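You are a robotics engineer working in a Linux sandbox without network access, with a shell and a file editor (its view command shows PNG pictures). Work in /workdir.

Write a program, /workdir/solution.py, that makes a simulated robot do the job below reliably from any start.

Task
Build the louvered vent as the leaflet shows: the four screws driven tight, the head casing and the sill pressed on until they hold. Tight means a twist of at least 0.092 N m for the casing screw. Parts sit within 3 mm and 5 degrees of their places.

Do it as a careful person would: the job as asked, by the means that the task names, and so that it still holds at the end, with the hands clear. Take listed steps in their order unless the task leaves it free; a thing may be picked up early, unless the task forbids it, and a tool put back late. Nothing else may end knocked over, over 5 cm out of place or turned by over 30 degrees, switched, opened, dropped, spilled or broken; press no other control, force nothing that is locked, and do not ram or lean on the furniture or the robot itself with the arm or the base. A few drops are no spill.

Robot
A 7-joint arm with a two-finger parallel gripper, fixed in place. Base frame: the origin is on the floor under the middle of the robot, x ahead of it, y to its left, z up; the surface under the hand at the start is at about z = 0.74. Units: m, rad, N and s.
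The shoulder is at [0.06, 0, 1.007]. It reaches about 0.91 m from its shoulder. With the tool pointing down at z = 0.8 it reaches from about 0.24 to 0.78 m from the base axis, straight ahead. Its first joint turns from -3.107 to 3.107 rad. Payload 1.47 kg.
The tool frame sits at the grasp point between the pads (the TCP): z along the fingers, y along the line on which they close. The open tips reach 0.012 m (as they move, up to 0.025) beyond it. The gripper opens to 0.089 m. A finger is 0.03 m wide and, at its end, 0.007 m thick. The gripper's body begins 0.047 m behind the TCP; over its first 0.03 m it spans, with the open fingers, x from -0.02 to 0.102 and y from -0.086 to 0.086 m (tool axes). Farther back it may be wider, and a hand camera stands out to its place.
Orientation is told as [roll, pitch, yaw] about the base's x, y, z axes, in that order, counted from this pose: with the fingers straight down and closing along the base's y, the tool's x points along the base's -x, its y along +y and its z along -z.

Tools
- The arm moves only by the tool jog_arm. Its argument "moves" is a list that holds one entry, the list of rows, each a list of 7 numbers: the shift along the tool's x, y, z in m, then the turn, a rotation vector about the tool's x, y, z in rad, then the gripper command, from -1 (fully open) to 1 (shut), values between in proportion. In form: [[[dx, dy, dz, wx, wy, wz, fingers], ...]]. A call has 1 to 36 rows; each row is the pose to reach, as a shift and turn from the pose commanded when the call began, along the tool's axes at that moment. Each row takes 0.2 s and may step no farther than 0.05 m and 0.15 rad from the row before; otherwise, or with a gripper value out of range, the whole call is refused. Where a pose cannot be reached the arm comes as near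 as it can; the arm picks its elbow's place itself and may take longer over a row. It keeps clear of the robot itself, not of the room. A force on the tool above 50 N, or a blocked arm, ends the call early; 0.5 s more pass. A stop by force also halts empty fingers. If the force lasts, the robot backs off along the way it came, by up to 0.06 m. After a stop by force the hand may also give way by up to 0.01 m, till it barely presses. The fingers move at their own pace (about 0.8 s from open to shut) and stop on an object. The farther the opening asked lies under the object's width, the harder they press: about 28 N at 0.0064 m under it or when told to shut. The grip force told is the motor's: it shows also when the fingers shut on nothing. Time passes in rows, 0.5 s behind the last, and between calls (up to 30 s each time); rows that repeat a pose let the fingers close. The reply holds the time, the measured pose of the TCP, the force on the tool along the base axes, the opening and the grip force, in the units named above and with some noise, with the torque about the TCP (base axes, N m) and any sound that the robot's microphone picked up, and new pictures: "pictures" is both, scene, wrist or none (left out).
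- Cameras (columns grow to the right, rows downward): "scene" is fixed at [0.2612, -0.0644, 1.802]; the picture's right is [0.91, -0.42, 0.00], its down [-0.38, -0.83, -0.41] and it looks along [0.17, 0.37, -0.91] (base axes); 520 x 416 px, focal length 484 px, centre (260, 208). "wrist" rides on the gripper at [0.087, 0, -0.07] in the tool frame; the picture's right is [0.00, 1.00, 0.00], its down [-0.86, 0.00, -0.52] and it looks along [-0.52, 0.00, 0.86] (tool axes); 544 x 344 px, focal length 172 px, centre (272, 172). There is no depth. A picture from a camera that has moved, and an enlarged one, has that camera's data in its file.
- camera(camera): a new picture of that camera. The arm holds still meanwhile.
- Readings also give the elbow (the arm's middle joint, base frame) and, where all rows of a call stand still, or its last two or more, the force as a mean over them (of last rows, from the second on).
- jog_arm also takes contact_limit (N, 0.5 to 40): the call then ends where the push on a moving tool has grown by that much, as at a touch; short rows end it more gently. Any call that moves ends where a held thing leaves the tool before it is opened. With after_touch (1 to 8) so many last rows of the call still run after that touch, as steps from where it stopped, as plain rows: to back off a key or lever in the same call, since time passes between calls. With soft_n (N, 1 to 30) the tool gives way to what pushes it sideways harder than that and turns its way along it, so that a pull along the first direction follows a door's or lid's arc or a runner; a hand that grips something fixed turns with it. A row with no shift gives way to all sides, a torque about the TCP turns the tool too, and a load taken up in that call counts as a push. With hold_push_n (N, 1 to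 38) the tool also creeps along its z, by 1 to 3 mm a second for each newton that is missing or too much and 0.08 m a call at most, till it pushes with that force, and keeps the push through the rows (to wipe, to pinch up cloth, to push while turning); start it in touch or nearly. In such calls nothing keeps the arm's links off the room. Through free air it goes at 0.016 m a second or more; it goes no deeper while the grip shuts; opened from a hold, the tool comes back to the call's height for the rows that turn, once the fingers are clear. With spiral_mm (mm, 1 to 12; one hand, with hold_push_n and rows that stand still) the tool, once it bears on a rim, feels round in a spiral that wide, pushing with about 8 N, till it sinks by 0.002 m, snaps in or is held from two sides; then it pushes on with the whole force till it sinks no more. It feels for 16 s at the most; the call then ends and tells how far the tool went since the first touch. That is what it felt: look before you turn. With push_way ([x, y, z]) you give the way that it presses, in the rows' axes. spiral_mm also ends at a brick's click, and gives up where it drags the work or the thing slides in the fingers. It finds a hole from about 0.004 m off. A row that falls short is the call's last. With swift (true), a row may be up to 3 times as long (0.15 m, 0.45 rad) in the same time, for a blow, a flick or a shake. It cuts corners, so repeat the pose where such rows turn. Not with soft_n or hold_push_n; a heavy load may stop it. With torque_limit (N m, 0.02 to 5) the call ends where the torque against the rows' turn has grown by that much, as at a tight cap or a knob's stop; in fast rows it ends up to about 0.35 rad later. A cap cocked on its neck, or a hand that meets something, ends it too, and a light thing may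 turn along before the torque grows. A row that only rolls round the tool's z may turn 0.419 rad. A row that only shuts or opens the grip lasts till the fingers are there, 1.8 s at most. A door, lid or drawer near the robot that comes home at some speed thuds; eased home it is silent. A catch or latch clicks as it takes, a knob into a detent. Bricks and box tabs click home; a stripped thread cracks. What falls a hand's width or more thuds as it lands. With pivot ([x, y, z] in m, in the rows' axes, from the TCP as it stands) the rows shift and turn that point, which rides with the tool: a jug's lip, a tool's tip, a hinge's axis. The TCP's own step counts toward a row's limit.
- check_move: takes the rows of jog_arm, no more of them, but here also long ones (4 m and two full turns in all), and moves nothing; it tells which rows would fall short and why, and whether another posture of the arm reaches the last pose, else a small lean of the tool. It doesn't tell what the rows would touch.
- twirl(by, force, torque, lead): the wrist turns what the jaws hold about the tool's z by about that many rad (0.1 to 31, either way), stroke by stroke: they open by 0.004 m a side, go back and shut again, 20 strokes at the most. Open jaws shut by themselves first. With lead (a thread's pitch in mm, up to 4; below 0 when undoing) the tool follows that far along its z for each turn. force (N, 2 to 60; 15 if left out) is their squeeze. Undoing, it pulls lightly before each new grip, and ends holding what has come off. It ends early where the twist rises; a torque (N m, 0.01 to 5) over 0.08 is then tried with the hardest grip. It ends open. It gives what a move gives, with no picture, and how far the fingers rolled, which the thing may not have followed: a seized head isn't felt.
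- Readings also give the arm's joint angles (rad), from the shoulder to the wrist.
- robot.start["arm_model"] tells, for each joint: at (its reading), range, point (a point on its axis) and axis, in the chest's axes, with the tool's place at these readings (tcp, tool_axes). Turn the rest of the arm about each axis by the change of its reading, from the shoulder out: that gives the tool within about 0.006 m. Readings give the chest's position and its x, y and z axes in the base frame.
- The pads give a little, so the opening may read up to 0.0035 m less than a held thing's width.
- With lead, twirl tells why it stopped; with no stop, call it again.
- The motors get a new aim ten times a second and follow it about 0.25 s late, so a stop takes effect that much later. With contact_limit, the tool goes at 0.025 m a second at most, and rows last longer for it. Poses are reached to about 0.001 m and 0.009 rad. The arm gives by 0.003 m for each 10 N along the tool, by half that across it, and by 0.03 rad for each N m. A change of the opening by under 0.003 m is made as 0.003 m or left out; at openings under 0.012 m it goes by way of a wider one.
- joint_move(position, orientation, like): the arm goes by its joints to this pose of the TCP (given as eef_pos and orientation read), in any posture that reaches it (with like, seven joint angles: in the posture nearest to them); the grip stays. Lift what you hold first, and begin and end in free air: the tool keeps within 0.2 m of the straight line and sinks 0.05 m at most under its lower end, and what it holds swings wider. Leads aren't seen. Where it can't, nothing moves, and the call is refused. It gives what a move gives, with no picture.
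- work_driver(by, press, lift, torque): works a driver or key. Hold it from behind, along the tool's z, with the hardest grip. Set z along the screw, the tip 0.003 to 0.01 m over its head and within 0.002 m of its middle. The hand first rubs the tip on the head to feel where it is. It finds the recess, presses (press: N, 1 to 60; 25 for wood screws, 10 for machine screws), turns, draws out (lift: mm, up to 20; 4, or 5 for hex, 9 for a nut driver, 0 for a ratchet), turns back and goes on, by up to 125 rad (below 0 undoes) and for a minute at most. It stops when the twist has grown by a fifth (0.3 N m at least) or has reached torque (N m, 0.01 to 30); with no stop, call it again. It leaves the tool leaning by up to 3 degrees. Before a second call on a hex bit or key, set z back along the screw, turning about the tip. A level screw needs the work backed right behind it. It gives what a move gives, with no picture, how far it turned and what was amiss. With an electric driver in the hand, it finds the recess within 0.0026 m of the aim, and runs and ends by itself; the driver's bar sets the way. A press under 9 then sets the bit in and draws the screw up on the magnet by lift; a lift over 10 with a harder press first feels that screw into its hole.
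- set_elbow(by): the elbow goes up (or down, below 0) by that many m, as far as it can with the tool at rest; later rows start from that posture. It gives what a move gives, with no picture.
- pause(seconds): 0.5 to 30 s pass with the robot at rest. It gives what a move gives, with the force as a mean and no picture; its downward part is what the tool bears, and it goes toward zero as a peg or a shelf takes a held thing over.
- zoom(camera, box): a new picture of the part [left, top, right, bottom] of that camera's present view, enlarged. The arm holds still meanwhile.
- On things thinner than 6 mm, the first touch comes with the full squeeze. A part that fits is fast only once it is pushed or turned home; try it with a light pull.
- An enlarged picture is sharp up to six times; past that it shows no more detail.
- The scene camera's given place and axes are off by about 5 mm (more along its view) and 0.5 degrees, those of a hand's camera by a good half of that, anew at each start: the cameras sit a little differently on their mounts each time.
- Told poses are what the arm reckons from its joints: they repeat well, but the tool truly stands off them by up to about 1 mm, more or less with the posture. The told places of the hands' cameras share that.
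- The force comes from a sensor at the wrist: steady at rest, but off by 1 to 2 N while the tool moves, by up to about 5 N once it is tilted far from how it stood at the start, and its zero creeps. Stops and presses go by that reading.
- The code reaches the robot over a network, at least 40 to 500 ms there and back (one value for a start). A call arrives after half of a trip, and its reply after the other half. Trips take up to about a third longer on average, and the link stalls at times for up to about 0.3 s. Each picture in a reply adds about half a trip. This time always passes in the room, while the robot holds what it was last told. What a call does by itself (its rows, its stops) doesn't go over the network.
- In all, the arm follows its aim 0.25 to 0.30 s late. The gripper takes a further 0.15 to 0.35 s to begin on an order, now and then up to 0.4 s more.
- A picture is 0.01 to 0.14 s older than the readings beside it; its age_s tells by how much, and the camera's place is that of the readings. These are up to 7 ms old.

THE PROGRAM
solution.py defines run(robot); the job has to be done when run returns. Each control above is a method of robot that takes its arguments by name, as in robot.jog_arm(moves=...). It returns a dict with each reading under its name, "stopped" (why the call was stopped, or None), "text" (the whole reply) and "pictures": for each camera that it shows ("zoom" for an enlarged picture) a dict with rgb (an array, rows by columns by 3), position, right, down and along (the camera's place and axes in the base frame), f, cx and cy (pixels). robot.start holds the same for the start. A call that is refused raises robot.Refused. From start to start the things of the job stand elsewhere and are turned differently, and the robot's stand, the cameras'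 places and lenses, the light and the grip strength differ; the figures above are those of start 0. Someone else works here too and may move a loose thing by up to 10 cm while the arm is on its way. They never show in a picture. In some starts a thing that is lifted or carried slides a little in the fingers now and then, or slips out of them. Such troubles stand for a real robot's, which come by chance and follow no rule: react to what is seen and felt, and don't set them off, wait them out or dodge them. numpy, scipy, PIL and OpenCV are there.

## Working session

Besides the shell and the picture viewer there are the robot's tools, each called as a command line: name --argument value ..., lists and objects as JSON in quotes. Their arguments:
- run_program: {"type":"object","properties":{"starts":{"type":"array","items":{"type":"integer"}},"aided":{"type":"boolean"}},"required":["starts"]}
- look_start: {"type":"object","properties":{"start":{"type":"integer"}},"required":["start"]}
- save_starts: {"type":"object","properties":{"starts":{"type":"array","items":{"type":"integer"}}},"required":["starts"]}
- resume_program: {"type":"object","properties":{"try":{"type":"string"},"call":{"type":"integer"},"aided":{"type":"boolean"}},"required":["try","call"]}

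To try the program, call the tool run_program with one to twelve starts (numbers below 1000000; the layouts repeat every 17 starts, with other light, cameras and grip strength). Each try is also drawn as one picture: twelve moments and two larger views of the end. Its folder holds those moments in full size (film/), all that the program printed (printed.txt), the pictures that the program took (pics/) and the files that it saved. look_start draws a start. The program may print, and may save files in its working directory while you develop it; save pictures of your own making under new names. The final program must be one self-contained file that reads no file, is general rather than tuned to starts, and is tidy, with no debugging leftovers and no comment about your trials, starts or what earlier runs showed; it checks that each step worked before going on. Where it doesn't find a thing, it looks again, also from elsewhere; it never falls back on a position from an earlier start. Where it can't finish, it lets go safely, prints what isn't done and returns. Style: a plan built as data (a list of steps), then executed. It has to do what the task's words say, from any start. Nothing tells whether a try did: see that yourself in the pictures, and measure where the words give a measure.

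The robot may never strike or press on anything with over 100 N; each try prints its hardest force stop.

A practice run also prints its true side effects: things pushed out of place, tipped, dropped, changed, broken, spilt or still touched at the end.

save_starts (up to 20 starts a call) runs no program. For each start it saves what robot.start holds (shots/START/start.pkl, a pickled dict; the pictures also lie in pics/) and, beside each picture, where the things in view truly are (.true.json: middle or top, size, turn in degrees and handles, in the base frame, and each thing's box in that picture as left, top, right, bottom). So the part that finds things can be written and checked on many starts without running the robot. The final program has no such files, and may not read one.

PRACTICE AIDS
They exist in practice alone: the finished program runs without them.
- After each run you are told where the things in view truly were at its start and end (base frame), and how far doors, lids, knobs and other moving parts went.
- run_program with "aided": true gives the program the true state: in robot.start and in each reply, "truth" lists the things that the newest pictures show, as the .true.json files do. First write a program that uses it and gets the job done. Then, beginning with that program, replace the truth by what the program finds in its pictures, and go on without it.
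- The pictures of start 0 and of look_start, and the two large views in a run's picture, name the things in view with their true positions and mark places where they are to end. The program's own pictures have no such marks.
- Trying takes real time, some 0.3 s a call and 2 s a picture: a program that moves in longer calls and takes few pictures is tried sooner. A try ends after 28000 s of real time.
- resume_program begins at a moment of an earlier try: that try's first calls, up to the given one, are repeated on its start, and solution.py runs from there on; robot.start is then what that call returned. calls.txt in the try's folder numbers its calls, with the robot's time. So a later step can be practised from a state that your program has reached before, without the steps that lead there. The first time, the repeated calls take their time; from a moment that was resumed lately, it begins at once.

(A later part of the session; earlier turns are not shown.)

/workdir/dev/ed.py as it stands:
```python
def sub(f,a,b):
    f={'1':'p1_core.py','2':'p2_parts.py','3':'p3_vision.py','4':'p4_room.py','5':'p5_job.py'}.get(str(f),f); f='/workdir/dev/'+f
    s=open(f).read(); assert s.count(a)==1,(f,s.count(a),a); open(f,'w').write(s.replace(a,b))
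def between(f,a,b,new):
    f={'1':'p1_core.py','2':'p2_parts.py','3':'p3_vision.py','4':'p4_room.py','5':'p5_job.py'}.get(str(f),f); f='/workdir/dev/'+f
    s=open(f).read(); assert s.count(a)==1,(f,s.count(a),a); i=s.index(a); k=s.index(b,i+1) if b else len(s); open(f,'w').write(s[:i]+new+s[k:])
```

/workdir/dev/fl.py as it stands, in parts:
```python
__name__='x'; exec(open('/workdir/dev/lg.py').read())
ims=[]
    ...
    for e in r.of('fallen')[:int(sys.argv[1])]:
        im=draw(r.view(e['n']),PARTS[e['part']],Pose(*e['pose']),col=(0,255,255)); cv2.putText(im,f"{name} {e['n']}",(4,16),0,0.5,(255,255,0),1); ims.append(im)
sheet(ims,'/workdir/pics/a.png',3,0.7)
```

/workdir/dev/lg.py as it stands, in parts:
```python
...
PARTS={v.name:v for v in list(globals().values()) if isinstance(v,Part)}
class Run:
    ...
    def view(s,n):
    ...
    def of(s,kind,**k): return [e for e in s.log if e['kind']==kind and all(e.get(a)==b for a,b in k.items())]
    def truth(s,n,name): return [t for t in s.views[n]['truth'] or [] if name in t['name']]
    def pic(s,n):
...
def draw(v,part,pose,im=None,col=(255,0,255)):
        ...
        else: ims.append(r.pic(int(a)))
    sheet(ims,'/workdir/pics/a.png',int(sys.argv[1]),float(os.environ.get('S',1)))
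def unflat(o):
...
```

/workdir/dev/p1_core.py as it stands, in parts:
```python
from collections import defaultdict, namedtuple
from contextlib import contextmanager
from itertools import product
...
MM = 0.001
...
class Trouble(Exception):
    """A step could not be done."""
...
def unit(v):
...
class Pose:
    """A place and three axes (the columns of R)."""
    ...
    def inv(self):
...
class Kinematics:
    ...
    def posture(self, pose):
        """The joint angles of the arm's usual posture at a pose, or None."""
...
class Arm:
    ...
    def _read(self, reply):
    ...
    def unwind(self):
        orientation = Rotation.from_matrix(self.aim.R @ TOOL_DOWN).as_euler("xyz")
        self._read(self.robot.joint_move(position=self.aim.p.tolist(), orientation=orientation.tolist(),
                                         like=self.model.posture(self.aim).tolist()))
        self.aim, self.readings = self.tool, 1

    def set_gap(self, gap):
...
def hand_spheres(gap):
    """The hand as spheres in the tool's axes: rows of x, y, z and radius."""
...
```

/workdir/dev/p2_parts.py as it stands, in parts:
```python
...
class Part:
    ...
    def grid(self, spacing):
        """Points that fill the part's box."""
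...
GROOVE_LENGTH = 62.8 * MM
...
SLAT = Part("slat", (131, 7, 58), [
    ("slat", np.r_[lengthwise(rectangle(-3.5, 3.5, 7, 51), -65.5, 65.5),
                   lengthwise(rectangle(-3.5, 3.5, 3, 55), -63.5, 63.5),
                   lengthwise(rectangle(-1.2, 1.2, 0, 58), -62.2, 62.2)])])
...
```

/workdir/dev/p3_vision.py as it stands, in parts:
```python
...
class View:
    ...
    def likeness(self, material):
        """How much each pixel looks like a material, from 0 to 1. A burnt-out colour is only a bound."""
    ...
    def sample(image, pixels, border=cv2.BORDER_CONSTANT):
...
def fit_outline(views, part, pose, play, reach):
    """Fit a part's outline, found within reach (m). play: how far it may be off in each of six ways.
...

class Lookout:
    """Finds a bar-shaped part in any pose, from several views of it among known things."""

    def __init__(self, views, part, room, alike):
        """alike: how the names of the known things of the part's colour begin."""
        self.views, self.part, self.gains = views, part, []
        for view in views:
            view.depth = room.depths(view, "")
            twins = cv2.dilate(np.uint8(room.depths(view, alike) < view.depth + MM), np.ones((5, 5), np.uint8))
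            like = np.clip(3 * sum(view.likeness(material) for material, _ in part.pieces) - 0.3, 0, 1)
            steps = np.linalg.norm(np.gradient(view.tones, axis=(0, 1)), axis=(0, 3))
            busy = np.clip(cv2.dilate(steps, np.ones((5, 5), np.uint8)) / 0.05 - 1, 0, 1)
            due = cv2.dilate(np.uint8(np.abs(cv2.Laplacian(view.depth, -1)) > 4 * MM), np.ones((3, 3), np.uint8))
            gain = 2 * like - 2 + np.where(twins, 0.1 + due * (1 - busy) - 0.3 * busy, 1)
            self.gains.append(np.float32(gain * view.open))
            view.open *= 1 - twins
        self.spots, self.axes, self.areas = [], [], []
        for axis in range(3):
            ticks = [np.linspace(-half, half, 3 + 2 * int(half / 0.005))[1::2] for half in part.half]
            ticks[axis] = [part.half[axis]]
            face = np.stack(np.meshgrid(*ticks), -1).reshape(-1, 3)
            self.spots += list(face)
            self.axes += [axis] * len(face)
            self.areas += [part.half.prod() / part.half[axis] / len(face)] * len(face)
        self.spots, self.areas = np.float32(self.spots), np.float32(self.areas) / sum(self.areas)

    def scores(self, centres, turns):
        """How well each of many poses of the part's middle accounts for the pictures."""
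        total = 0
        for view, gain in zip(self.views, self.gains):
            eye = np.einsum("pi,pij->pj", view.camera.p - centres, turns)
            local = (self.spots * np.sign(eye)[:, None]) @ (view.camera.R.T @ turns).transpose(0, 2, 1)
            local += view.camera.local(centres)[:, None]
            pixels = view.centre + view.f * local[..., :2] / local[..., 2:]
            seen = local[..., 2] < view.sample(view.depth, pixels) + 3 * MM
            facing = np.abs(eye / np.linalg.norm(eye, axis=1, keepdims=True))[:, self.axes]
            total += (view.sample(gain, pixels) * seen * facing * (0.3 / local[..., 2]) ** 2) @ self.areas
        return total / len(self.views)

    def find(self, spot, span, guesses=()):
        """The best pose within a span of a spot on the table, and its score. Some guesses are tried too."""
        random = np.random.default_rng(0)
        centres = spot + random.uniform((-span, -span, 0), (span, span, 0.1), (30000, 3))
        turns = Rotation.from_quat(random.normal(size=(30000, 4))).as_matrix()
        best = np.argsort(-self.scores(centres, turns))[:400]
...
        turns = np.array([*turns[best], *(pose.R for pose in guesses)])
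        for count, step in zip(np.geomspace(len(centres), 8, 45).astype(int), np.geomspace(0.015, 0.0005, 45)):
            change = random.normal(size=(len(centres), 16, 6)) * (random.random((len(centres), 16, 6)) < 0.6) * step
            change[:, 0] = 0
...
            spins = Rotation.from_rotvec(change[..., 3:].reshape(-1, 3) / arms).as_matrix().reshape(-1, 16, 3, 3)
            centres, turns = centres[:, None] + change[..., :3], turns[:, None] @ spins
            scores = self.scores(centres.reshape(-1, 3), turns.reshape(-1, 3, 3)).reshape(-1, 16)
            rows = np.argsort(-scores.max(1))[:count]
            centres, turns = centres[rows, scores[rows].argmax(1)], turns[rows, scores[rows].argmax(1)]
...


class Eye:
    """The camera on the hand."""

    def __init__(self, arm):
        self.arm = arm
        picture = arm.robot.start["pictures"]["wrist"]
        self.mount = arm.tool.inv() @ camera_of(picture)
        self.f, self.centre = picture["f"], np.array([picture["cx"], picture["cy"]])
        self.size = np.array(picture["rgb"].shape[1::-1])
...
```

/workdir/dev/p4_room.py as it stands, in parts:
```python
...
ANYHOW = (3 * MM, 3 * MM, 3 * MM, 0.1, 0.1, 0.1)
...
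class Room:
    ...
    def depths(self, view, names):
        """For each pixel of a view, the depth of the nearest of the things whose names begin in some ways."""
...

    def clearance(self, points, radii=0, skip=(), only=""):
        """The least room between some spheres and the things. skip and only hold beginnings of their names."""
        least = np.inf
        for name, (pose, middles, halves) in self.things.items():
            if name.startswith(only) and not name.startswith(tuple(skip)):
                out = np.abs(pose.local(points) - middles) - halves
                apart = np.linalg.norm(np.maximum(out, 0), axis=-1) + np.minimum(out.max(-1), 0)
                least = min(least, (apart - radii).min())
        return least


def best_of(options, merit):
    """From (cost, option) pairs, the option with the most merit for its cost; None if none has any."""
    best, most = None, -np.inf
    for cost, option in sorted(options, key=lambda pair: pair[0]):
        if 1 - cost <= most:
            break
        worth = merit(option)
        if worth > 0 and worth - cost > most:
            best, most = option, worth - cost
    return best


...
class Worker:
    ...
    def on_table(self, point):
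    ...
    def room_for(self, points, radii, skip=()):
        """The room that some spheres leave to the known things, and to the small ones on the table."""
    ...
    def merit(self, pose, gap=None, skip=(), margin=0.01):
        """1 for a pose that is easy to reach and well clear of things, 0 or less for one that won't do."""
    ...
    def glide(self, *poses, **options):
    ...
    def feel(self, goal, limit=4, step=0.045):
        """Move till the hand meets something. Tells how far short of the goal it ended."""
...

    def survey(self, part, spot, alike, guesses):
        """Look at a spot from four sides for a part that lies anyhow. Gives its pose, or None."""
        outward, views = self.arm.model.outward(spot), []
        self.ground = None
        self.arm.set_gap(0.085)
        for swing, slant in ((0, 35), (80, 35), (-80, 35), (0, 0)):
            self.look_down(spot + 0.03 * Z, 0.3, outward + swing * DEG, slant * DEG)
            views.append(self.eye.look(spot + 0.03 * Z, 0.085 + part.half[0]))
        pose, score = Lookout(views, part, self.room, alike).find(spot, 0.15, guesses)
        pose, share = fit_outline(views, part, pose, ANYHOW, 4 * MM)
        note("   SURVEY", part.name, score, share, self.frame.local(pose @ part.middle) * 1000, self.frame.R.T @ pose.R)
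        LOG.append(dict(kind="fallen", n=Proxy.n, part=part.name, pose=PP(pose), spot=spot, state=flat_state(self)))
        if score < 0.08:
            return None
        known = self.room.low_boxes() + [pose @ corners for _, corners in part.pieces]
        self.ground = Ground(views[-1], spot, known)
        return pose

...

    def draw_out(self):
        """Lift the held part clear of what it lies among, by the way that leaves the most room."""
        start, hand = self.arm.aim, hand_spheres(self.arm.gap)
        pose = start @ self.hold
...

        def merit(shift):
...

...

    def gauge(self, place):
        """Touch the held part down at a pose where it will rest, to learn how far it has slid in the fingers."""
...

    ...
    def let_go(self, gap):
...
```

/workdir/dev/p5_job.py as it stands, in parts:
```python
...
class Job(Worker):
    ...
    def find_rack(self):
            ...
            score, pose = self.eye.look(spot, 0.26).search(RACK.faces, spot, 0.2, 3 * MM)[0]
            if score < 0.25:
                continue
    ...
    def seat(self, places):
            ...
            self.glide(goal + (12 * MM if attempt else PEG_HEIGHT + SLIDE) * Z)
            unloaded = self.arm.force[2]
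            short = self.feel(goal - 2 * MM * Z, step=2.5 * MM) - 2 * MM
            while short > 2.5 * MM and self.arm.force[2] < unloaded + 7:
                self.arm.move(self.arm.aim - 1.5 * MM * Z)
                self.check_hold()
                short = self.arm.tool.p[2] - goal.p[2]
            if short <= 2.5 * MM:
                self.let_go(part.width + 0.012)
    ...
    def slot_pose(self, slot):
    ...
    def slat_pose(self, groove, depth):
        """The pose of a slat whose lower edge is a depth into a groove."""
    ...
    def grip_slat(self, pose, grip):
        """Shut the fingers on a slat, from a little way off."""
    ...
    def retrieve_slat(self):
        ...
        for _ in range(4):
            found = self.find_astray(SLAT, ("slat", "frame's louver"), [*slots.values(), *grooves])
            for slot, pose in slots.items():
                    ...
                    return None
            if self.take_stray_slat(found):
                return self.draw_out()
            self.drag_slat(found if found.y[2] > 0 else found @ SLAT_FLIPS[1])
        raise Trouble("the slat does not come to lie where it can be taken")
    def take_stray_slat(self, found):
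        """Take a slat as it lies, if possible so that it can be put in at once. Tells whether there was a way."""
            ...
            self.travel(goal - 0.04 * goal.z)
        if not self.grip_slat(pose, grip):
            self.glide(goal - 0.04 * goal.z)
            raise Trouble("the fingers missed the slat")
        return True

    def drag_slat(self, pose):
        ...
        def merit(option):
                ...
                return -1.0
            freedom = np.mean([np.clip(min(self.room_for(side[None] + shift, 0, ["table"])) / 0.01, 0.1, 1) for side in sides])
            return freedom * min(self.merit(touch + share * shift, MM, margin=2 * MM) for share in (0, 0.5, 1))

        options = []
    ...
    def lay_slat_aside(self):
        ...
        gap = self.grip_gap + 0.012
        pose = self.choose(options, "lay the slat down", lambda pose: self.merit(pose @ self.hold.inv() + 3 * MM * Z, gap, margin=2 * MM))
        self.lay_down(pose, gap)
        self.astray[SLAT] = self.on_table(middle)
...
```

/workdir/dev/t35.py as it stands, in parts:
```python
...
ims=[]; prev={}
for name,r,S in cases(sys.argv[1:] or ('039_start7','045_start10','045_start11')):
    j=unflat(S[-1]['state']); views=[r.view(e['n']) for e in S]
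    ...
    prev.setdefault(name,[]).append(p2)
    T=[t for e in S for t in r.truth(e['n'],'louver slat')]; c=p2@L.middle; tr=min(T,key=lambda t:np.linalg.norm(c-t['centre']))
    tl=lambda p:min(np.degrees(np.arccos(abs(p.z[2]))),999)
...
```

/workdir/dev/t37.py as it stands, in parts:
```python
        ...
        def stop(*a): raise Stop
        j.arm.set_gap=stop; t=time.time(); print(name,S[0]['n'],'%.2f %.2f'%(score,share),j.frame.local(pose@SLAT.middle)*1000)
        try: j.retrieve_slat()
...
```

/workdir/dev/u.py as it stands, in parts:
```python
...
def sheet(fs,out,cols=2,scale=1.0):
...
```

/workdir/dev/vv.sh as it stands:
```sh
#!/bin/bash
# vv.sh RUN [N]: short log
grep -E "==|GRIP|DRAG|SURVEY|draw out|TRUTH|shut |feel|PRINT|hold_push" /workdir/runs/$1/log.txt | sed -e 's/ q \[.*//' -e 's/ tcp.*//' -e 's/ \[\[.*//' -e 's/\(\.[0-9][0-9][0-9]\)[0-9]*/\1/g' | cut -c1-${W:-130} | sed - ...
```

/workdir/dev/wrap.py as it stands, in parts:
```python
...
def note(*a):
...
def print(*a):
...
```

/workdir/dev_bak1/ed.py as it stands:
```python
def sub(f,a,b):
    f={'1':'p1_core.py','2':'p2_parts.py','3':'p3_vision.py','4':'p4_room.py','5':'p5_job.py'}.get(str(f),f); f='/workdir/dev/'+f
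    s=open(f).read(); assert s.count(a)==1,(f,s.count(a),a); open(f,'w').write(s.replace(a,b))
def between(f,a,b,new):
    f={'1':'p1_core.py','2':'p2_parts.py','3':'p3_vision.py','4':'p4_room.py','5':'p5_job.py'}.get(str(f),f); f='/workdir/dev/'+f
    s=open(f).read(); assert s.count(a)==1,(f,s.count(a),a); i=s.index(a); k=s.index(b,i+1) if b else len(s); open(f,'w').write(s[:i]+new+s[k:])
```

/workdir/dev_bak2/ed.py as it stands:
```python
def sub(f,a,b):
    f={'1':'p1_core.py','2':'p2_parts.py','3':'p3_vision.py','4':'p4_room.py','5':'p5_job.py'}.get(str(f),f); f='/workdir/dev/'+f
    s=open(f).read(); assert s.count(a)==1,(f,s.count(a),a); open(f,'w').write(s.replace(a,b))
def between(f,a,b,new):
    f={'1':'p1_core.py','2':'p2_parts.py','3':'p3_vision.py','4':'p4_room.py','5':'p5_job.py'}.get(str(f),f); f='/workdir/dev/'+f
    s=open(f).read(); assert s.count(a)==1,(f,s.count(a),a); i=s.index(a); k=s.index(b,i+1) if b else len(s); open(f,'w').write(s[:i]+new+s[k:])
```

```bash
cd /workdir/dev && ./vv.sh 049_start10 1,14; echo; ./vv.sh 048_start11 1,200 | sed -n '/== slat 5/,$p' | head -48; grep -E "UNWIND|FOLLOW" /workdir/runs/049_start10/log.txt | cut -c1-150 | head; python3 - <<'E'
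__name__='x'; exec(open('/workdir/dev/lg.py').read())
ims=[]
for name,lo,hi in (('049_start10',0,310),('048_start11',311,500)):
    r=Run(name)
    for e in r.of('fallen'):
        if lo<=e['n']<=hi:
            im=draw(r.view(e['n']),PARTS[e['part']],Pose(*e['pose']),col=(0,255,255)); cv2.putText(im,f"{name} {e['n']}",(4,16),0,0.5,(255,255,0),1); ims.append(im)
sheet(ims[:12],'/workdir/pics/a.png',3,0.7)
r=Run('049_start10'); print([(n,t['centre'],t['yaw']) for n in r.views for t in r.truth(n,'leaflet')][::3])
E
```

```text
[273] == slat 6 t None
[286]    SURVEY slat 0.193 0.373 [ 19.6 211.8  56.9]
[298]    SURVEY slat 0.264 0.252 [ 28.3 201.8  58.5]
[298] PRINT slat 6: no way to take or shift the slat
[315]    SURVEY slat 0.299 0.332 [ 17.5 201.1  56.4]
[315]    DRAG [ 2.8 27.5 47.5] 0.381
(3.3) [320]     jog_arm {'hold_push_n': 4} stop:  [] F [-0.4, -0.3, -0.3] M [0.05, 0.01, 0.08] gap 0.0 z 0.859
[337]    SURVEY slat 0.262 0.272 [ 38.1 220.8  55.6]
[337] PRINT slat 6: no way to take or shift the slat
[356]    SURVEY slat 0.305 0.274 [ 38.5 215.9  54.7]
[356] PRINT slat 6: no way to take or shift the slat
[374]    SURVEY slat 0.306 0.011 [ 33.2 215.7  54.6]
[374] PRINT slat 6: no way to take or shift the slat

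(-0.4) (6.1) [299] == slat 5 t 643.0
(-0.2) [304]    shut slat True 6.7 tool z [-34.   0. -94.]
[305]    TRUTH shut slat d(tool) [ 0.3  0.  -0. ] tilt 0 exp 0 dyaw -0 gap 6.7
[310] PRINT slat 5: the slat slipped out of the fingers
[324]    SURVEY slat 0.120 0.212 [-112.2   -4.4   43.1]
[324]    GRIP 0.0 0.016 [ 0.4 -0.3 -0.9] [ 0.  0. 59.] (3, 0.024)
(29.6) [328] PRINT slat 5: the fingers missed the slat
[340]    SURVEY slat 0.146 0.252 [-90.2 -19.3  60.6]
[340]    GRIP 0.1 0.016 [ 0.9 -0.2 -0.4] [20.  0. 59.] (3, 0.024)
(20.2) [344] PRINT slat 5: the fingers missed the slat
[358]    SURVEY slat 0.118 0.821 [-101.9   -0.3   50.2]
[358]    GRIP 0.1 0.016 [-0.3 -0.3 -0.9] [ 4.7  0.  58.8] (3, 0.018)
(0.0) [362]    shut slat True 6.7 tool z [-28. -28. -92.]
[363]    TRUTH shut slat d(tool) [ 0.4 -0.1  1.2] tilt 33 exp 34 dyaw -11 gap 6.7
[363]    draw out [ 3.9 27.6 45.5] 0.871
(47.7) (0.3) [368]    TRUTH refit slat d(tool) [ 0.4 -0.5  0.6] tilt 45 exp 45 dyaw -0 gap 6.7
(-0.6) (5.9) [378] == slat 6 t 826.9
(-0.0) [383]    shut slat True 7.2 tool z [-34.   0. -94.]
[384]    TRUTH shut slat d(tool) [ 0.7 -0.2 -0.2] tilt 0 exp 0 dyaw -0 gap 7.2
[389] PRINT slat 6: the slat slipped out of the fingers
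[402]    SURVEY slat 0.593 0.999 [  2.9 -54.7  53. ]
[402]    GRIP 0.600 0.065 [-0.3 -0.  -1. ] [20.   5.3 33.6] (8, 0.024)
(-0.0) [409]    shut slat True 56.4 tool z [-25.  -2. -97.]
[410]    TRUTH shut slat d(tool) [-0.7  3.3 -0.5] tilt 90 exp 90 dyaw 0 gap 56.4
[410]    draw out [-0.1  0.3 19. ] 1.0
(-0.3) (-0.6) [414]    TRUTH refit slat d(tool) [-0.9  0.4 -1.1] tilt 135 exp 45 dyaw -0 gap 56.4
(14.2) (15.4) (-0.1) (5.9) [427] == slat 7 t 932.2
(0.2) [432]    shut slat True 7.2 tool z [ 34.   0. -94.]
[433]    TRUTH shut slat d(tool) [-0.7 -0.3  0.4] tilt 0 exp 0 dyaw -0 gap 7.2
[439] PRINT slat 7: the slat slipped out of the fingers
[454]    SURVEY slat 0.251 0.242 [140.9 201.6  49.3]
[468]    SURVEY slat 0.366 0.233 [132.5 189.1  53.9]
[468]    GRIP 0.7 0.036 [ 0.   0.5 -0.9] [ 0.  11.6 64.8] (5, 0.024)
(10.1) [475] PRINT slat 7: the fingers missed the slat
[491]    SURVEY slat 0.326 0.273 [134.8 202.7  53.4]
[491] PRINT slat 7: no way to take or shift the slat
[511]    SURVEY slat 0.358 0.022 [134.7 195.7  54.6]
[511]    DRAG [-30.    1.3   0.1] 0.347
(7.6) [516]     jog_arm {'hold_push_n': 4} stop:  [] F [-0.1, -0.9, 0.8] M [0.11, -0.01, 0.06] gap 0.0 z 0.817
[533]    SURVEY slat 0.374 0.270 [134.5 210.2  52.3]
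[533] PRINT slat 7: no way to take or shift the slat
[550]    SURVEY slat 0.321 0.270 [134.1 210.2  52.9]
[550] PRINT slat 7: no way to take or shift the slat
[568]    SURVEY slat 0.309 0.226 [134.2 210.3  52.5]
[568] PRINT slat 7: no way to take or shift the slat
[585]    SURVEY slat 0.315 0.046 [133.3 202.4  54.2]
[585]    DRAG [-30.    0.9   0.2] 0.451
(7.6) [591]     jog_arm {'hold_push_n': 4} stop:  [] F [-0.3, -1.1, 1.2] M [0.05, -0.01, 0.04] gap 0.0 z 0.818
[282]    UNWIND [ 2.   0.7 -0.7  1.6 -0.5  1.4  2.1] [ 1.5  0.6  0.   1.6 -0.9  1.6  2.3] took 1.900000000000091
[294]    UNWIND [ 1.9  1.  -1.1  1.3 -0.2  1.   1.5] [ 1.3  0.7 -0.   1.2 -1.   1.3  1.9] took 3.0
[303]    UNWIND [-0.6  1.   1.3  1.8  0.   0.6 -1.3] [ 0.3  0.5  0.   1.7  1.2  1.  -1.9] took 2.5
[311]    UNWIND [ 1.9  1.  -1.1  1.4 -0.2  1.   1.6] [ 1.3  0.7 -0.   1.3 -1.1  1.3  1.9] took 2.3999999999999773
[325]    UNWIND [-0.5  0.8  1.2  1.5  0.2  0.7 -1.3] [ 0.3  0.5  0.   1.5  1.1  1.1 -1.7] took 3.1000000000000227
[332]    UNWIND [ 1.8  1.  -1.   1.1 -0.2  1.1  1.4] [ 1.3  0.8 -0.   1.  -1.   1.4  1.7] took 2.199999999999932
[342]    UNWIND [-0.5  1.   1.3  1.7  0.   0.6 -1.3] [ 0.3  0.5  0.   1.6  1.2  1.  -1.9] took 3.3999999999999773
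[351]    UNWIND [ 1.8  0.9 -1.   1.2 -0.3  1.1  1.5] [ 1.3  0.7 -0.   1.1 -1.   1.4  1.8] took 2.099999999999909
[361]    UNWIND [-0.6  1.   1.3  1.7  0.   0.6 -1.3] [ 0.3  0.5  0.   1.6  1.2  1.  -1.9] took 2.6000000000000227
[369]    UNWIND [ 1.8  0.9 -1.   1.2 -0.3  1.1  1.5] [ 1.3  0.7 -0.   1.2 -1.   1.4  1.8] took 2.199999999999932
[(284, [0.599, 0.65, 0.873], -50.0), (298, [0.599, 0.65, 0.873], -50.0), (334, [0.607, 0.658, 0.873], -48.0), (356, [0.607, 0.658, 0.873], -48.0), (388, [0.607, 0.658, 0.873], -48.0), (409, [0.607, 0.658, 0.873], -48.0)]
```

View /workdir/pics/a.png

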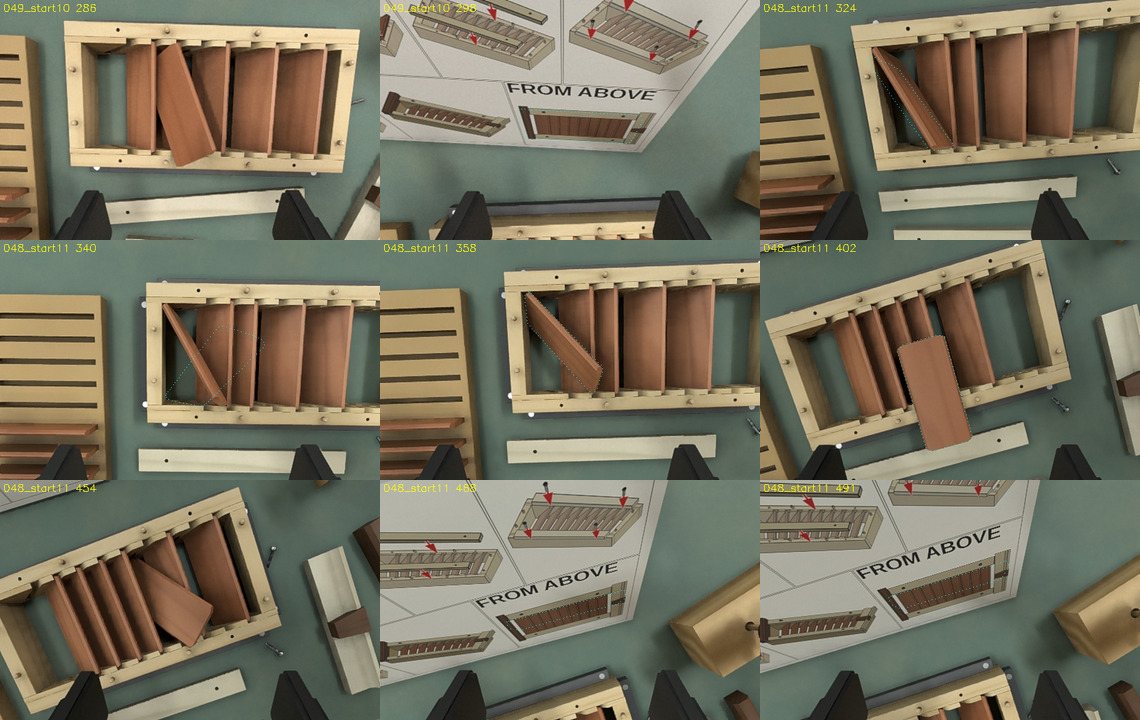

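```bash
cd /workdir/dev && cat > e_.py <<'E'
from ed import *
between(3,'class Lookout:','class Eye:','''class Lookout:
    """Finds a bar-shaped part in any pose, from several views of it among known things."""

    WAYS = 8

    def __init__(self, views, part, room, alike):
        """alike: how the names of the known things of the part's colour begin."""
        self.views, self.part, self.maps = views, part, []
        for view in views:
            view.depth = room.depths(view, "")
            twins = cv2.dilate(np.uint8(room.depths(view, alike) < view.depth + MM), np.ones((5, 5), np.uint8))
            self.maps.append(self._evidence(view, twins))
            view.open *= 1 - twins
        self.spots, self.axes, self.areas = [], [], []
        for axis in range(3):
            ticks = [np.linspace(-half, half, 3 + 2 * int(half / 0.007))[1::2] for half in part.half]
            ticks[axis] = [part.half[axis]]
            face = np.stack(np.meshgrid(*ticks), -1).reshape(-1, 3)
            self.spots += list(face)
            self.axes += [axis] * len(face)
            self.areas += [part.half.prod() / part.half[axis] / len(face)] * len(face)
        self.spots, self.areas = np.float32(self.spots), np.float32(self.areas) / sum(self.areas)
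        rim = [(part.half * (np.roll((along, side, -side), axis)), np.eye(3)[axis]) for axis in range(3) for side in (1, -1)
               for along in np.linspace(-1, 1, 1 + 2 * int(part.half[axis] / 0.006))[1::2]]
        self.rim, self.runs = np.float32(rim).transpose(1, 0, 2)

    def _evidence(self, view, twins):
        """How much each pixel speaks for the part, and how near it is to an unexplained edge of each direction."""
        like = np.clip(3 * sum(view.likeness(material) for material, _ in self.part.pieces) - 0.3, 0, 1)
        bends = np.abs(cv2.Laplacian(1 / view.depth, -1))
        due = cv2.dilate(np.uint8(bends > 2e-3), np.ones((5, 5), np.uint8))
        slopes = [np.int16(100 * cv2.Sobel(view.tones, -1, *order)) for order in ((1, 0), (0, 1))]
        edges = cv2.Canny(*slopes, 20, 40, L2gradient=True) > 0
        plain = 1 - cv2.dilate(np.uint8(edges), np.ones((7, 7), np.uint8))
        steps = cv2.dilate(np.uint8(bends > 0.05), np.ones((3, 3), np.uint8))
        gain = 2 * like - 2 + np.where(twins, steps * plain, 1)
        edges &= (due == 0) & (cv2.dilate(like, np.ones((5, 5), np.uint8)) > 0.5)
        across, down = (np.float32(slope) for slope in slopes)
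        angle = np.arctan2((2 * across * down).sum(-1), (across ** 2 - down ** 2).sum(-1))
        near = []
        for way in range(self.WAYS):
            along = edges & (np.cos(angle - 2 * np.pi * way / self.WAYS) < -0.8)
            near.append(np.exp(-cv2.distanceTransform(np.uint8(~along), cv2.DIST_L2, 3) / 4) * view.open)
        return np.float32(gain * view.open), np.vstack(near)

    def scores(self, centres, turns):
        """How well each of many poses of the part's middle accounts for the pictures."""
        total = 0
        for view, (gain, near) in zip(self.views, self.maps):
            eye = np.einsum("pi,pij->pj", view.camera.p - centres, turns)
            into = (view.camera.R.T @ turns).transpose(0, 2, 1)

            def shown(points):
                local = points * np.sign(eye)[:, None] @ into + view.camera.local(centres)[:, None]
                pixels = view.centre + view.f * local[..., :2] / local[..., 2:]
                return local, pixels, local[..., 2] < view.sample(view.depth, pixels) + 3 * MM

            local, pixels, seen = shown(self.spots)
            facing = np.abs(eye / np.linalg.norm(eye, axis=1, keepdims=True))[:, self.axes]
            total += (view.sample(gain, pixels) * seen * facing * (0.3 / local[..., 2]) ** 2) @ self.areas
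            local, pixels, seen = shown(self.rim)
            runs = self.runs @ into
            runs = runs[..., :2] - runs[..., 2:] * local[..., :2] / local[..., 2:]
            ways = np.round(np.arctan2(runs[..., 1], runs[..., 0]) / np.pi * self.WAYS) % self.WAYS
            pixels[..., 1] += ways * len(gain)
            total += (view.sample(near, pixels) * seen * np.linalg.norm(runs, axis=-1)).mean(1)
        return total / len(self.views)

    def find(self, spot, span, barred, guesses=()):
        """The best pose within a span of a spot on the table, and its score. Some guesses are tried too.

        barred tells at which of some places the part's middle cannot be.
        """
        random = np.random.default_rng()
        centres = spot + random.uniform((-span, -span, 0), (span, span, 0.09), (30000, 3))
        turns = Rotation.from_quat(random.normal(size=(30000, 4))).as_matrix()
        best = np.argsort(barred(centres) - self.scores(centres, turns))[:500]
        centres = np.array([*centres[best], *(pose @ self.part.middle for pose in guesses)])
        turns = np.array([*turns[best], *(pose.R for pose in guesses)])
        arms = np.linalg.norm(self.part.half * (1 - np.eye(3)), axis=1)
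        for count, step in zip(np.geomspace(len(centres), 8, 45).astype(int), np.geomspace(0.015, 0.0005, 45)):
            change = random.normal(size=(len(centres), 16, 6)) * (random.random((len(centres), 16, 6)) < 0.6) * step
            change[:, 0] = 0
            spins = Rotation.from_rotvec(change[..., 3:].reshape(-1, 3) / arms).as_matrix().reshape(-1, 16, 3, 3)
            centres, turns = centres[:, None] + change[..., :3], turns[:, None] @ spins
            scores = self.scores(centres.reshape(-1, 3), turns.reshape(-1, 3, 3)).reshape(-1, 16) - barred(centres)
            rows = np.argsort(-scores.max(1))[:count]
            centres, turns = centres[rows, scores[rows].argmax(1)], turns[rows, scores[rows].argmax(1)]
        return Pose(centres[0], turns[0]) @ Pose(-self.part.middle), scores.max()


''')
sub(4,".find(spot, 0.15, guesses)",".find(spot, 0.15, self.on_leaflet, guesses)")
sub(4,'''    def survey(self''','''    def on_leaflet(self, points):
        """Which points lie where the leaflet may stand, whose pictures show the parts too."""
        return (self.room.things["leaflet"][0].local(points)[..., 1] > 0) & (points[..., 2] > self.table + 0.03)

    def survey(self''')
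E
python3 e_.py; cat > t40.py <<'E'
__name__='x'; exec(open('/workdir/dev/lg.py').read())
import os
def cases():
    for name in ('039_start7','045_start10','045_start11'):
        r=Run(name); S=r.of('survey')
        for k in range(0,len(S)-3,4):
            if (name,k) in (('045_start10',8),): continue
            yield name,r,[e['n'] for e in S[k:k+4]],S[k+3]['state'],S[k]['spot']
    for name,lim in (('046_start10',300),('046_start11',180),('047_start11',250),('048_start11',455))+tuple((a,9999) for a in os.environ.get('R','').split()):
        r=Run(name); ns=sorted(r.views)
        for e in r.of('fallen'):
            if e['n']<lim and e['part']=='slat' and not(name=='048_start11' and e['n']<260): k=ns.index(e['n']); yield name,r,ns[k-3:k+1],e['state'],e['spot']
ims=[]
for name,r,ns,st,spot in cases():
    if len(sys.argv)>1 and str(ns[-1]) not in sys.argv[1:]: continue
    j=unflat(st); views=[r.view(n) for n in ns]; spot=j.on_table(spot)
    guesses=[j.slot_pose(s) for s in range(9) if s not in j.slots]+[j.slat_pose(g,d) for g in j.grooves for d in (0.03,GROOVE_LENGTH)]
    t=time.time(); L=Lookout(views,SLAT,j.room,("slat","frame's louver"))
    pose,score=L.find(spot,0.15,j.on_leaflet,guesses); t2=time.time()-t
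    p2,share=fit_outline(views,SLAT,pose,ANYHOW,4*MM)
    known=[v[0]@SLAT.middle for k,v in j.room.things.items() if k.startswith(('slat',"frame's louver"))]
    T=[t for n in ns for t in r.truth(n,'louver slat') if min([np.linalg.norm(k-t['centre']) for k in known])>0.004]
    c=p2@SLAT.middle; tr=min(T,key=lambda t:np.linalg.norm(c-t['centre']))
    tl=lambda p:np.degrees(np.arccos(abs(p.z[2])))-min(tr['tilt'],180-tr['tilt'])
    print(name,ns[-1],'%.2f %.2f'%(score,share),'coarse',(pose@SLAT.middle-tr['centre'])*1000,'%.0f'%tl(pose),'fine',(c-tr['centre'])*1000,'%.0f'%tl(p2),'%.1fs'%t2)
    if len(sys.argv)>1:
        for v,(g,near) in list(zip(views,L.maps))[1::2]:
            v.open[:]=1; v.depth[:]=9
            g=np.dstack([np.clip(g*60+150,0,255).astype(np.uint8)]*3); g[near.reshape(8,*g.shape[:2]).max(0)>0.9]=(255,0,0)
            ims+=[draw(v,SLAT,pose,draw(v,SLAT,p2,col=(0,255,255))),g]
if ims: sheet(ims,'/workdir/pics/a.png',4,0.65)
E
python3 t40.py
```

```text
039_start7 129 1.22 0.90 coarse [-0.1 -0.1 -1.4] -2 fine [-0.6 -0.3 -1.1] -0 3.8s
045_start10 68 1.23 0.95 coarse [-0.5  1.3  0.1] -4 fine [-1.1  0.2  0.5] 1 3.6s
045_start10 157 1.25 0.95 coarse [0.2 0.8 0.4] 0 fine [-0.6  0.2 -0.4] 1 3.7s
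045_start11 70 1.31 0.83 coarse [0.7 1.8 0.2] -2 fine [-0.2  1.5 -0.5] 1 4.0s
045_start11 155 1.19 1.00 coarse [-1.3  1.1 -0.6] -1 fine [-0.8  0.7 -0.9] -1 3.9s
046_start10 68 0.38 0.80 coarse [ 1.2  0.7 -2.4] 5 fine [ 0.8  1.7 -2.9] 6 4.1s
046_start10 111 1.02 0.88 coarse [-0.2  1.1 -1.8] -2 fine [-0.9  0.7 -0.1] -0 3.8s
046_start10 159 1.30 1.00 coarse [-0.8  0.1  0.4] -3 fine [-0.8 -0.   0.2] -1 3.6s
046_start10 201 1.14 0.96 coarse [-0.9  2.1  0.2] -5 fine [-1.  1. -0.] -0 3.7s
046_start10 243 0.76 0.96 coarse [-1.3  0.4 -1.4] -1 fine [-1.   0.1  0.2] 1 3.6s
046_start10 287 0.59 0.84 coarse [ 0.2  0.3 -0.5] -3 fine [-1.   0.5 -0.2] 1 3.7s
046_start10 299 0.57 0.23 coarse [201.  114.8 -25. ] -43 fine [199.5 100.4   0.4] -40 3.7s
046_start11 70 0.34 0.77 coarse [ 1.6  0.7 -8.2] 6 fine [-0.6 -0.4 -0.5] 2 4.0s
046_start11 89 0.41 0.84 coarse [-2.7  0.9 -2. ] 1 fine [-1.1 -0.6 -1.2] 1 3.7s
046_start11 131 1.02 0.82 coarse [0.6 1.1 0.2] -4 fine [-0.7  0.8 -0.1] -0 3.7s
046_start11 179 0.93 1.00 coarse [0.2 0.3 6.7] 19 fine [-0.  -0.2  1.4] 2 3.7s
047_start11 178 0.92 1.00 coarse [-0.3  0.3  6.5] 19 fine [-0.1 -0.1  1. ] 2 3.8s
047_start11 195 1.01 0.87 coarse [-0.9  0.4  6.9] 21 fine [-0.5  0.5  0. ] 1 3.7s
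047_start11 220 0.98 0.43 coarse [-2.4 -0.6  1.1] -1 fine [-0.7  1.1  0.4] -1 3.6s
047_start11 245 0.99 0.86 coarse [-2.1 -1.7  1.4] -5 fine [-0.7  0.7  0.6] -2 3.5s
048_start11 282 1.41 0.98 coarse [-1.   0.6  0.3] -4 fine [-0.8  0.6 -0.6] 1 3.5s
048_start11 324 0.54 0.81 coarse [-0.4  0.7 -3.3] 0 fine [-0.5 -0.  -0.6] 0 3.7s
048_start11 340 0.55 0.92 coarse [-0.5  1.3 -2.7] 1 fine [-0.6  1.  -1.1] 0 3.7s
048_start11 358 0.59 0.73 coarse [-1.3 -0.5 -1. ] -2 fine [-0.6  0.2  1.3] 1 3.5s
048_start11 402 1.20 1.00 coarse [-0.7  1.  -0.2] -5 fine [-0.7  0.7 -0. ] -0 3.7s
048_start11 454 0.46 0.50 coarse [-0.8  0.6 -3.9] -3 fine [-0.4  0.4 -3.8] -4 3.7s
```

```bash
cd /workdir/dev && cat > e_.py <<'E'
from ed import *
between(4,'    def clearance(self, points, radii=0, skip=(), only=""):','def best_of','''    def distances(self, points, skip=(), only=""):
        """How far some points are from the things. skip and only hold beginnings of their names."""
        least = np.full(len(points), np.inf)
        for name, (pose, middles, halves) in self.things.items():
            if name.startswith(only) and not name.startswith(tuple(skip)):
                out = np.abs(pose.local(points) - middles) - halves
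                apart = np.linalg.norm(np.maximum(out, 0), axis=-1) + np.minimum(out.max(-1), 0)
                least = np.minimum(least, apart.min(0))
        return least

    def clearance(self, points, radii=0, skip=(), only=""):
        return (self.distances(np.atleast_2d(points), skip, only) - radii).min()


''')
between(4,'    def on_leaflet(self','    def survey(self','''    def decoys(self, points, alike):
        """Which points lie in known things that look like a part, or where the leaflet may show a picture of it."""
        printed = (self.room.things["leaflet"][0].local(points)[:, 1] > 0) & (points[:, 2] > self.table + 0.02)
        return printed | (self.room.distances(points, only=alike) < MM)

''')
sub(4,'''        pose, score = Lookout(views, part, self.room, alike).find(spot, 0.15, self.on_leaflet, guesses)
''','''        lookout = Lookout(views, part, self.room, alike)
        pose, score = lookout.find(spot, 0.15, lambda points: self.decoys(points, alike), guesses)
''')
sub(4,"if score < 0.08:","if score < 0.25:")
sub(3,'''            scores = self.scores(centres.reshape(-1, 3), turns.reshape(-1, 3, 3)).reshape(-1, 16) - barred(centres)
''','''            places = centres.reshape(-1, 3)
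            scores = (self.scores(places, turns.reshape(-1, 3, 3)) - barred(places)).reshape(-1, 16)
''')
sub(1,'''        self._read(self.robot.joint_move(position=self.aim.p.tolist(), orientation=orientation.tolist(),
                                         like=self.model.posture(self.aim).tolist()))
        self.aim, self.readings = self.tool, 1
''','''        with suppress(self.robot.Refused):
            self._read(self.robot.joint_move(position=self.aim.p.tolist(), orientation=orientation.tolist(),
                                             like=self.model.posture(self.aim).tolist()))
            self.aim, self.readings = self.tool, 1
''')
sub(1,'import contextmanager','import contextmanager, suppress')
sub(5,'''            freedom = np.mean([np.clip(min(self.room_for(side[None] + shift, 0, ["table"])) / 0.01, 0.1, 1) for side in sides])
''','''            freedom = np.mean([np.clip(min(self.room_for(side[None] + shift, 0, ["table"])) / 0.01, 0.1, 1)
                               for side in sides])
''')
sub('t40.py','j.on_leaflet',"lambda p:j.decoys(p,('slat',\"frame's louver\"))")
E
python3 e_.py;  cat x_d.py > x_p.py; echo 'DROPS={"slat 7":0.9,"slat 8":0.1,"slat 9":0.5}' >> x_p.py; python3 mk.py extra=x_p.py "from=046_start10:@273:slat 6" "stop=measure the frame once more"
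```

```text
resume /workdir/runs/046_start10 call 273
```

resume_program --try "046_start10" --call 273 --aided true

```text
start 10: the program ran to its end; ended at 741 s after 73 calls; force stops 0; side effects: vent slat3 is still touched; picture: runs/050_start10/film.png
truly, at the start (base frame, m): louver slat middle [0.126, 0.479, 0.774], turned 45.0 degrees; louver slat middle [0.146, 0.499, 0.774], turned 45.0 degrees; louver slat middle [0.166, 0.519, 0.774], turned 45.0 degrees; louver slat middle [0.185, 0.539, 0.774], turned 45.0 degrees; louver slat middle [0.205, 0.559, 0.774], turned 45.0 degrees; louver slat middle [0.225, 0.578, 0.774], turned 45.0 degrees; louver slat middle [0.245, 0.598, 0.774], turned 45.0 degrees; louver slat middle [0.265, 0.618, 0.774], turned 45.0 degrees; louver slat middle [0.284, 0.638, 0.774], turned 45.0 degrees; side casing middle [0.333, 0.217, 0.746], turned -48.0 degrees; side casing middle [0.36, 0.293, 0.746], turned -39.0 degrees; head casing middle [0.551, 0.13, 0.755], turned -66.0 degrees; dark sill middle [0.629, 0.05, 0.753], turned -49.0 degrees; vent frame middle [0.463, 0.392, 0.769], turned -45.0 degrees
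truly, at the end (base frame, m): louver slat middle [0.126, 0.479, 0.774], turned 45.0 degrees; louver slat middle [0.146, 0.499, 0.774], turned 45.0 degrees; louver slat middle [0.166, 0.519, 0.774], turned 45.0 degrees; louver slat middle [0.492, 0.357, 0.984], turned -45.0 degrees; louver slat middle [0.491, 0.343, 0.783], turned -46.0 degrees; louver slat middle [0.453, 0.384, 0.783], turned -46.0 degrees; louver slat middle [0.414, 0.424, 0.783], turned -46.0 degrees; louver slat middle [0.376, 0.465, 0.783], turned 134.0 degrees; louver slat middle [0.356, 0.485, 0.783], turned -46.0 degrees; side casing middle [0.333, 0.217, 0.746], turned -48.0 degrees; side casing middle [0.36, 0.293, 0.746], turned -39.0 degrees; head casing middle [0.551, 0.13, 0.755], turned -66.0 degrees; dark sill middle [0.629, 0.05, 0.753], turned -49.0 degrees; casing screw middle [0.609, 0.256, 0.743], turned 42.0 degrees; vent frame middle [0.414, 0.424, 0.785], turned -46.0 degrees; electric cross screwdriver middle [0.758, 0.249, 0.899], turned -65.0 degrees
[295] slat 6: the arm was stopped on its way: fell short
[339] slat 6: the slat does not go into its grooves
[340] slat 6: no way to lay the slat down
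[341] slat 6: no way to lay the slat down
[342] slat 6: no way to lay the slat down
[343] slat 6: no way to lay the slat down
[344] slat 6: no way to lay the slat down
[345] slat 6: no way to lay the slat down
[346] Not done: slat 6 and the steps after it
```

```bash
cd /workdir/dev && cat x_d.py > x_p.py; echo 'DROPS={"slat 8":0.3,"slat 9":0.7}' >> x_p.py; python3 mk.py extra=x_p.py "from=048_start11:@439:slat 7" "stop=measure the frame once more"; sed -n '1,3p;/slat 7/p' /workdir/runs/048_start11/calls.txt | head -5; wc -l /workdir/runs/048_start11/calls.txt
```

```text
resume /workdir/runs/048_start11 call 439
1 7.7 s jog_arm
2 8.7 s jog_arm
3 10.0 s jog_arm
626 /workdir/runs/048_start11/calls.txt
```

```bash
cd /workdir/dev && sed -n '/SURVEY/,$p' /workdir/runs/050_start10/log.txt | cut -c1-190 | head -24; python3 - <<'E'
__name__='x'; exec(open('/workdir/dev/lg.py').read())
r=Run('050_start10'); ims=[r.pic(n) for n in r.views if 284<=n<=300]
sheet(ims[:6],'/workdir/pics/a.png',3,0.7)
E
```

```text
[286]    SURVEY slat 0.5806388562878029 0.9406224530881366 [-37.2  -8.7  54.9] [[-0.3  0.6 -0.7]
 [ 0.9 -0.  -0.4]
 [-0.3 -0.8 -0.5]]
[286]    GRIP 0.1 0.016 [-0.8 -0.1 -0.6] [ 4.7  0.  58.8] (3, 0.018000000000000002)
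[289]    feel short -0.1 tcp [-16.9   8.6  69.1] q [ 0.5  0.8  0.1  1.5  0.8  1.4 -0.7]
[290]    shut slat True 7.1 tool z [-80.  -9. -59.]
[291]    TRUTH shut slat d(tool) [ 0.2  0.9 -0.7] tilt 58 exp 58 dyaw -22 gap 7.1
[291]    draw out [-29.7   0.5  44.2] 0.6482348344378832
[292]     jog_arm {'contact_limit': 5} stop: stopped in row 1: touch [] F [0.9, -0.5, -0.3] M [0.05, 0.04, 0.04] gap 0.0068 z 0.8108
[292]    feel short 52.0 tcp [-17.6   7.8  70.7] q [ 0.5  0.8  0.1  1.5  0.8  1.4 -0.7]
[293]    FOLLOW fell short q [ 52.  67.   4. 156.  78. 133. -59.] want [ 54.  73.   0. 150.  87. 143. -66.] off (np.float64(0.01229899625855329), np.float64(0.11556354473651273)) t: 665.0 | 
[294]    feel short -5.3 tcp [-53.4   8.5 193.1] q [ 0.5  0.6  0.1  1.5  0.8  1.5 -0.6]
[295]    FOLLOW fell short q [ 35.  49.   5. 186. 105. 106. -94.] want [ 39.  47.   0. 187. 104. 104. -93.] off (np.float64(0.008658039746156527), np.float64(0.03686555865556975)) t: 671.1 |
[295] PRINT slat 6: the arm was stopped on its way: fell short
[298]    TRUTH refit slat d(tool) [-0.   1.1 -0.6] tilt 45 exp 45 dyaw -0 gap 6.8
[300]     jog_arm {'contact_limit': 4} stop: stopped in row 1: touch [] F [1.4, 2.0, 0.9] M [0.33, 0.06, 0.11] gap 0.0068 z 0.8442
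[300]    feel short 35.0 tcp [ 48.8   6.1 104.1] q [ 0.4  0.5  0.1  1.9  1.1  1.  -1. ]
[302]     jog_arm {'contact_limit': 4} stop: stopped in row 1: touch [] F [0.2, 1.3, 0.3] M [0.21, 0.05, 0.13] gap 0.0068 z 0.8441
[302]    feel short 31.9 tcp [ 44.4   6.2 104. ] q [ 0.4  0.5  0.1  1.9  1.1  1.  -1. ]
[304]     jog_arm {'contact_limit': 4} stop: stopped in row 1: touch [] F [1.5, 1.0, 0.1] M [0.3, 0.06, 0.15] gap 0.0068 z 0.8426
[304]    feel short 34.3 tcp [ 49.5   6.2 102.5] q [ 0.4  0.5  0.1  1.9  1.1  1.  -1. ]
[306]     jog_arm {'contact_limit': 4} stop: stopped in row 1: touch [] F [0.5, 0.8, 0.9] M [0.27, 0.11, 0.19] gap 0.0068 z 0.8406
[306]    feel short 29.3 tcp [ 44.3   7.5 100.5] q [ 0.4  0.5  0.1  1.9  1.1  1.  -1. ]
[308]     jog_arm {'contact_limit': 4} stop: stopped in row 1: touch [] F [0.5, 1.4, 0.6] M [0.2, 0.04, 0.16] gap 0.0068 z 0.8456
```

View /workdir/pics/a.png

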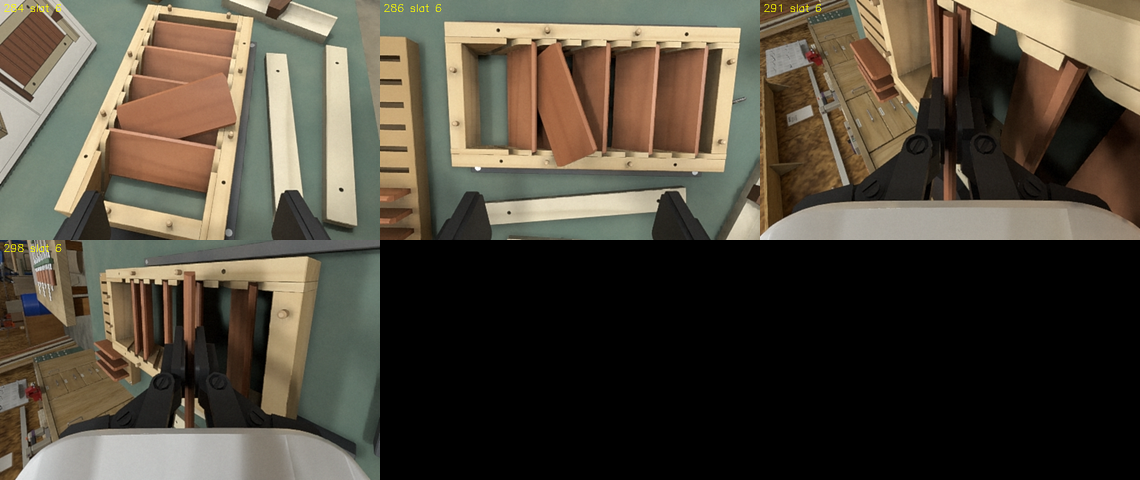

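```bash
cd /workdir/dev && cat > e_.py <<'E'
from ed import *
between(4,'    def draw_out(self):','    def gauge(','''    def draw_out(self, unloaded):
        """Lift the held part clear of what it lies among: first along its own plane, then up. A snag is not forced."""
        start, hand = self.arm.aim, hand_spheres(self.arm.gap)
        pose = start @ self.hold
        points = np.r_[pose @ self.part.grid(7 * MM), start @ hand[:, :3]]
        radii = np.r_[np.zeros(len(points) - len(hand)), hand[:, 3]]
        ways = [pose.R @ unit(way) for way in product((-1, 0, 1), [0], (-1, 0, 1)) if any(way)]

        def rubbing(shift):
            steps = np.r_[np.linspace(0, shift, 2 + int(np.linalg.norm(shift) / 0.005)), shift + np.outer(RISES_BY_5MM, Z)]
            apart = self.room.distances((points + steps[:, None]).reshape(-1, 3), ["litter", "leaflet"])
            return np.maximum(0, radii - apart.reshape(len(steps), -1)).sum() + np.linalg.norm(shift) / 2

        shifts = [3 * MM * Z] + [far * way for way in ways if way[2] > -0.2 for far in (0.015, 0.03, 0.05)]
        for shift in sorted(shifts, key=rubbing)[:4]:
            note("   draw out", self.frame.R.T @ shift * 1000, rubbing(shift), self.arm.force - unloaded)
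            for goal in (start + shift, start + shift + 0.075 * Z):
                strain = max(0, (self.arm.force - unloaded) @ unit(goal.p - self.arm.aim.p))
                if self.feel(goal, 3 + strain) > 3 * MM:
                    break
            else:
                return
            self.feel(start + 0.1 * MM * Z)
        self.let_go(self.grip_gap + 9 * MM)
        self.glide(start - 0.04 * start.z)
        raise Trouble("the part is caught where it lies")

'''.replace("RISES_BY_5MM","np.arange(1, 13) * 5 * MM"))
sub(5,'''            if self.take_stray_slat(found):
                return self.draw_out()
''','''            if self.take_stray_slat(found):
                return None
''')
sub(5,'''        if not self.grip_slat(pose, grip):
            self.glide(goal - 0.04 * goal.z)
            raise Trouble("the fingers missed the slat")
        return True
''','''        unloaded = self.arm.force
        if not self.grip_slat(pose, grip):
            self.glide(goal - 0.04 * goal.z)
            raise Trouble("the fingers missed the slat")
        self.draw_out(unloaded)
        return True
''')
sub(5,'''lambda pose: self.merit(pose @ self.hold.inv() + 3 * MM * Z, gap, margin=2 * MM))''','''
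                           lambda pose: self.merit(pose @ self.hold.inv() + 3 * MM * Z, gap, ["litter"], 2 * MM))''')
sub(5,'"lay the slat down", \n','"lay the slat down",\n')
E
python3 e_.py;  cat x_d.py > x_p.py; echo 'DROPS={"slat 7":0.9,"slat 8":0.1,"slat 9":0.5}' >> x_p.py; python3 mk.py extra=x_p.py "from=046_start10:@273:slat 6" "stop=measure the frame once more"
```

```text
resume /workdir/runs/046_start10 call 273
```

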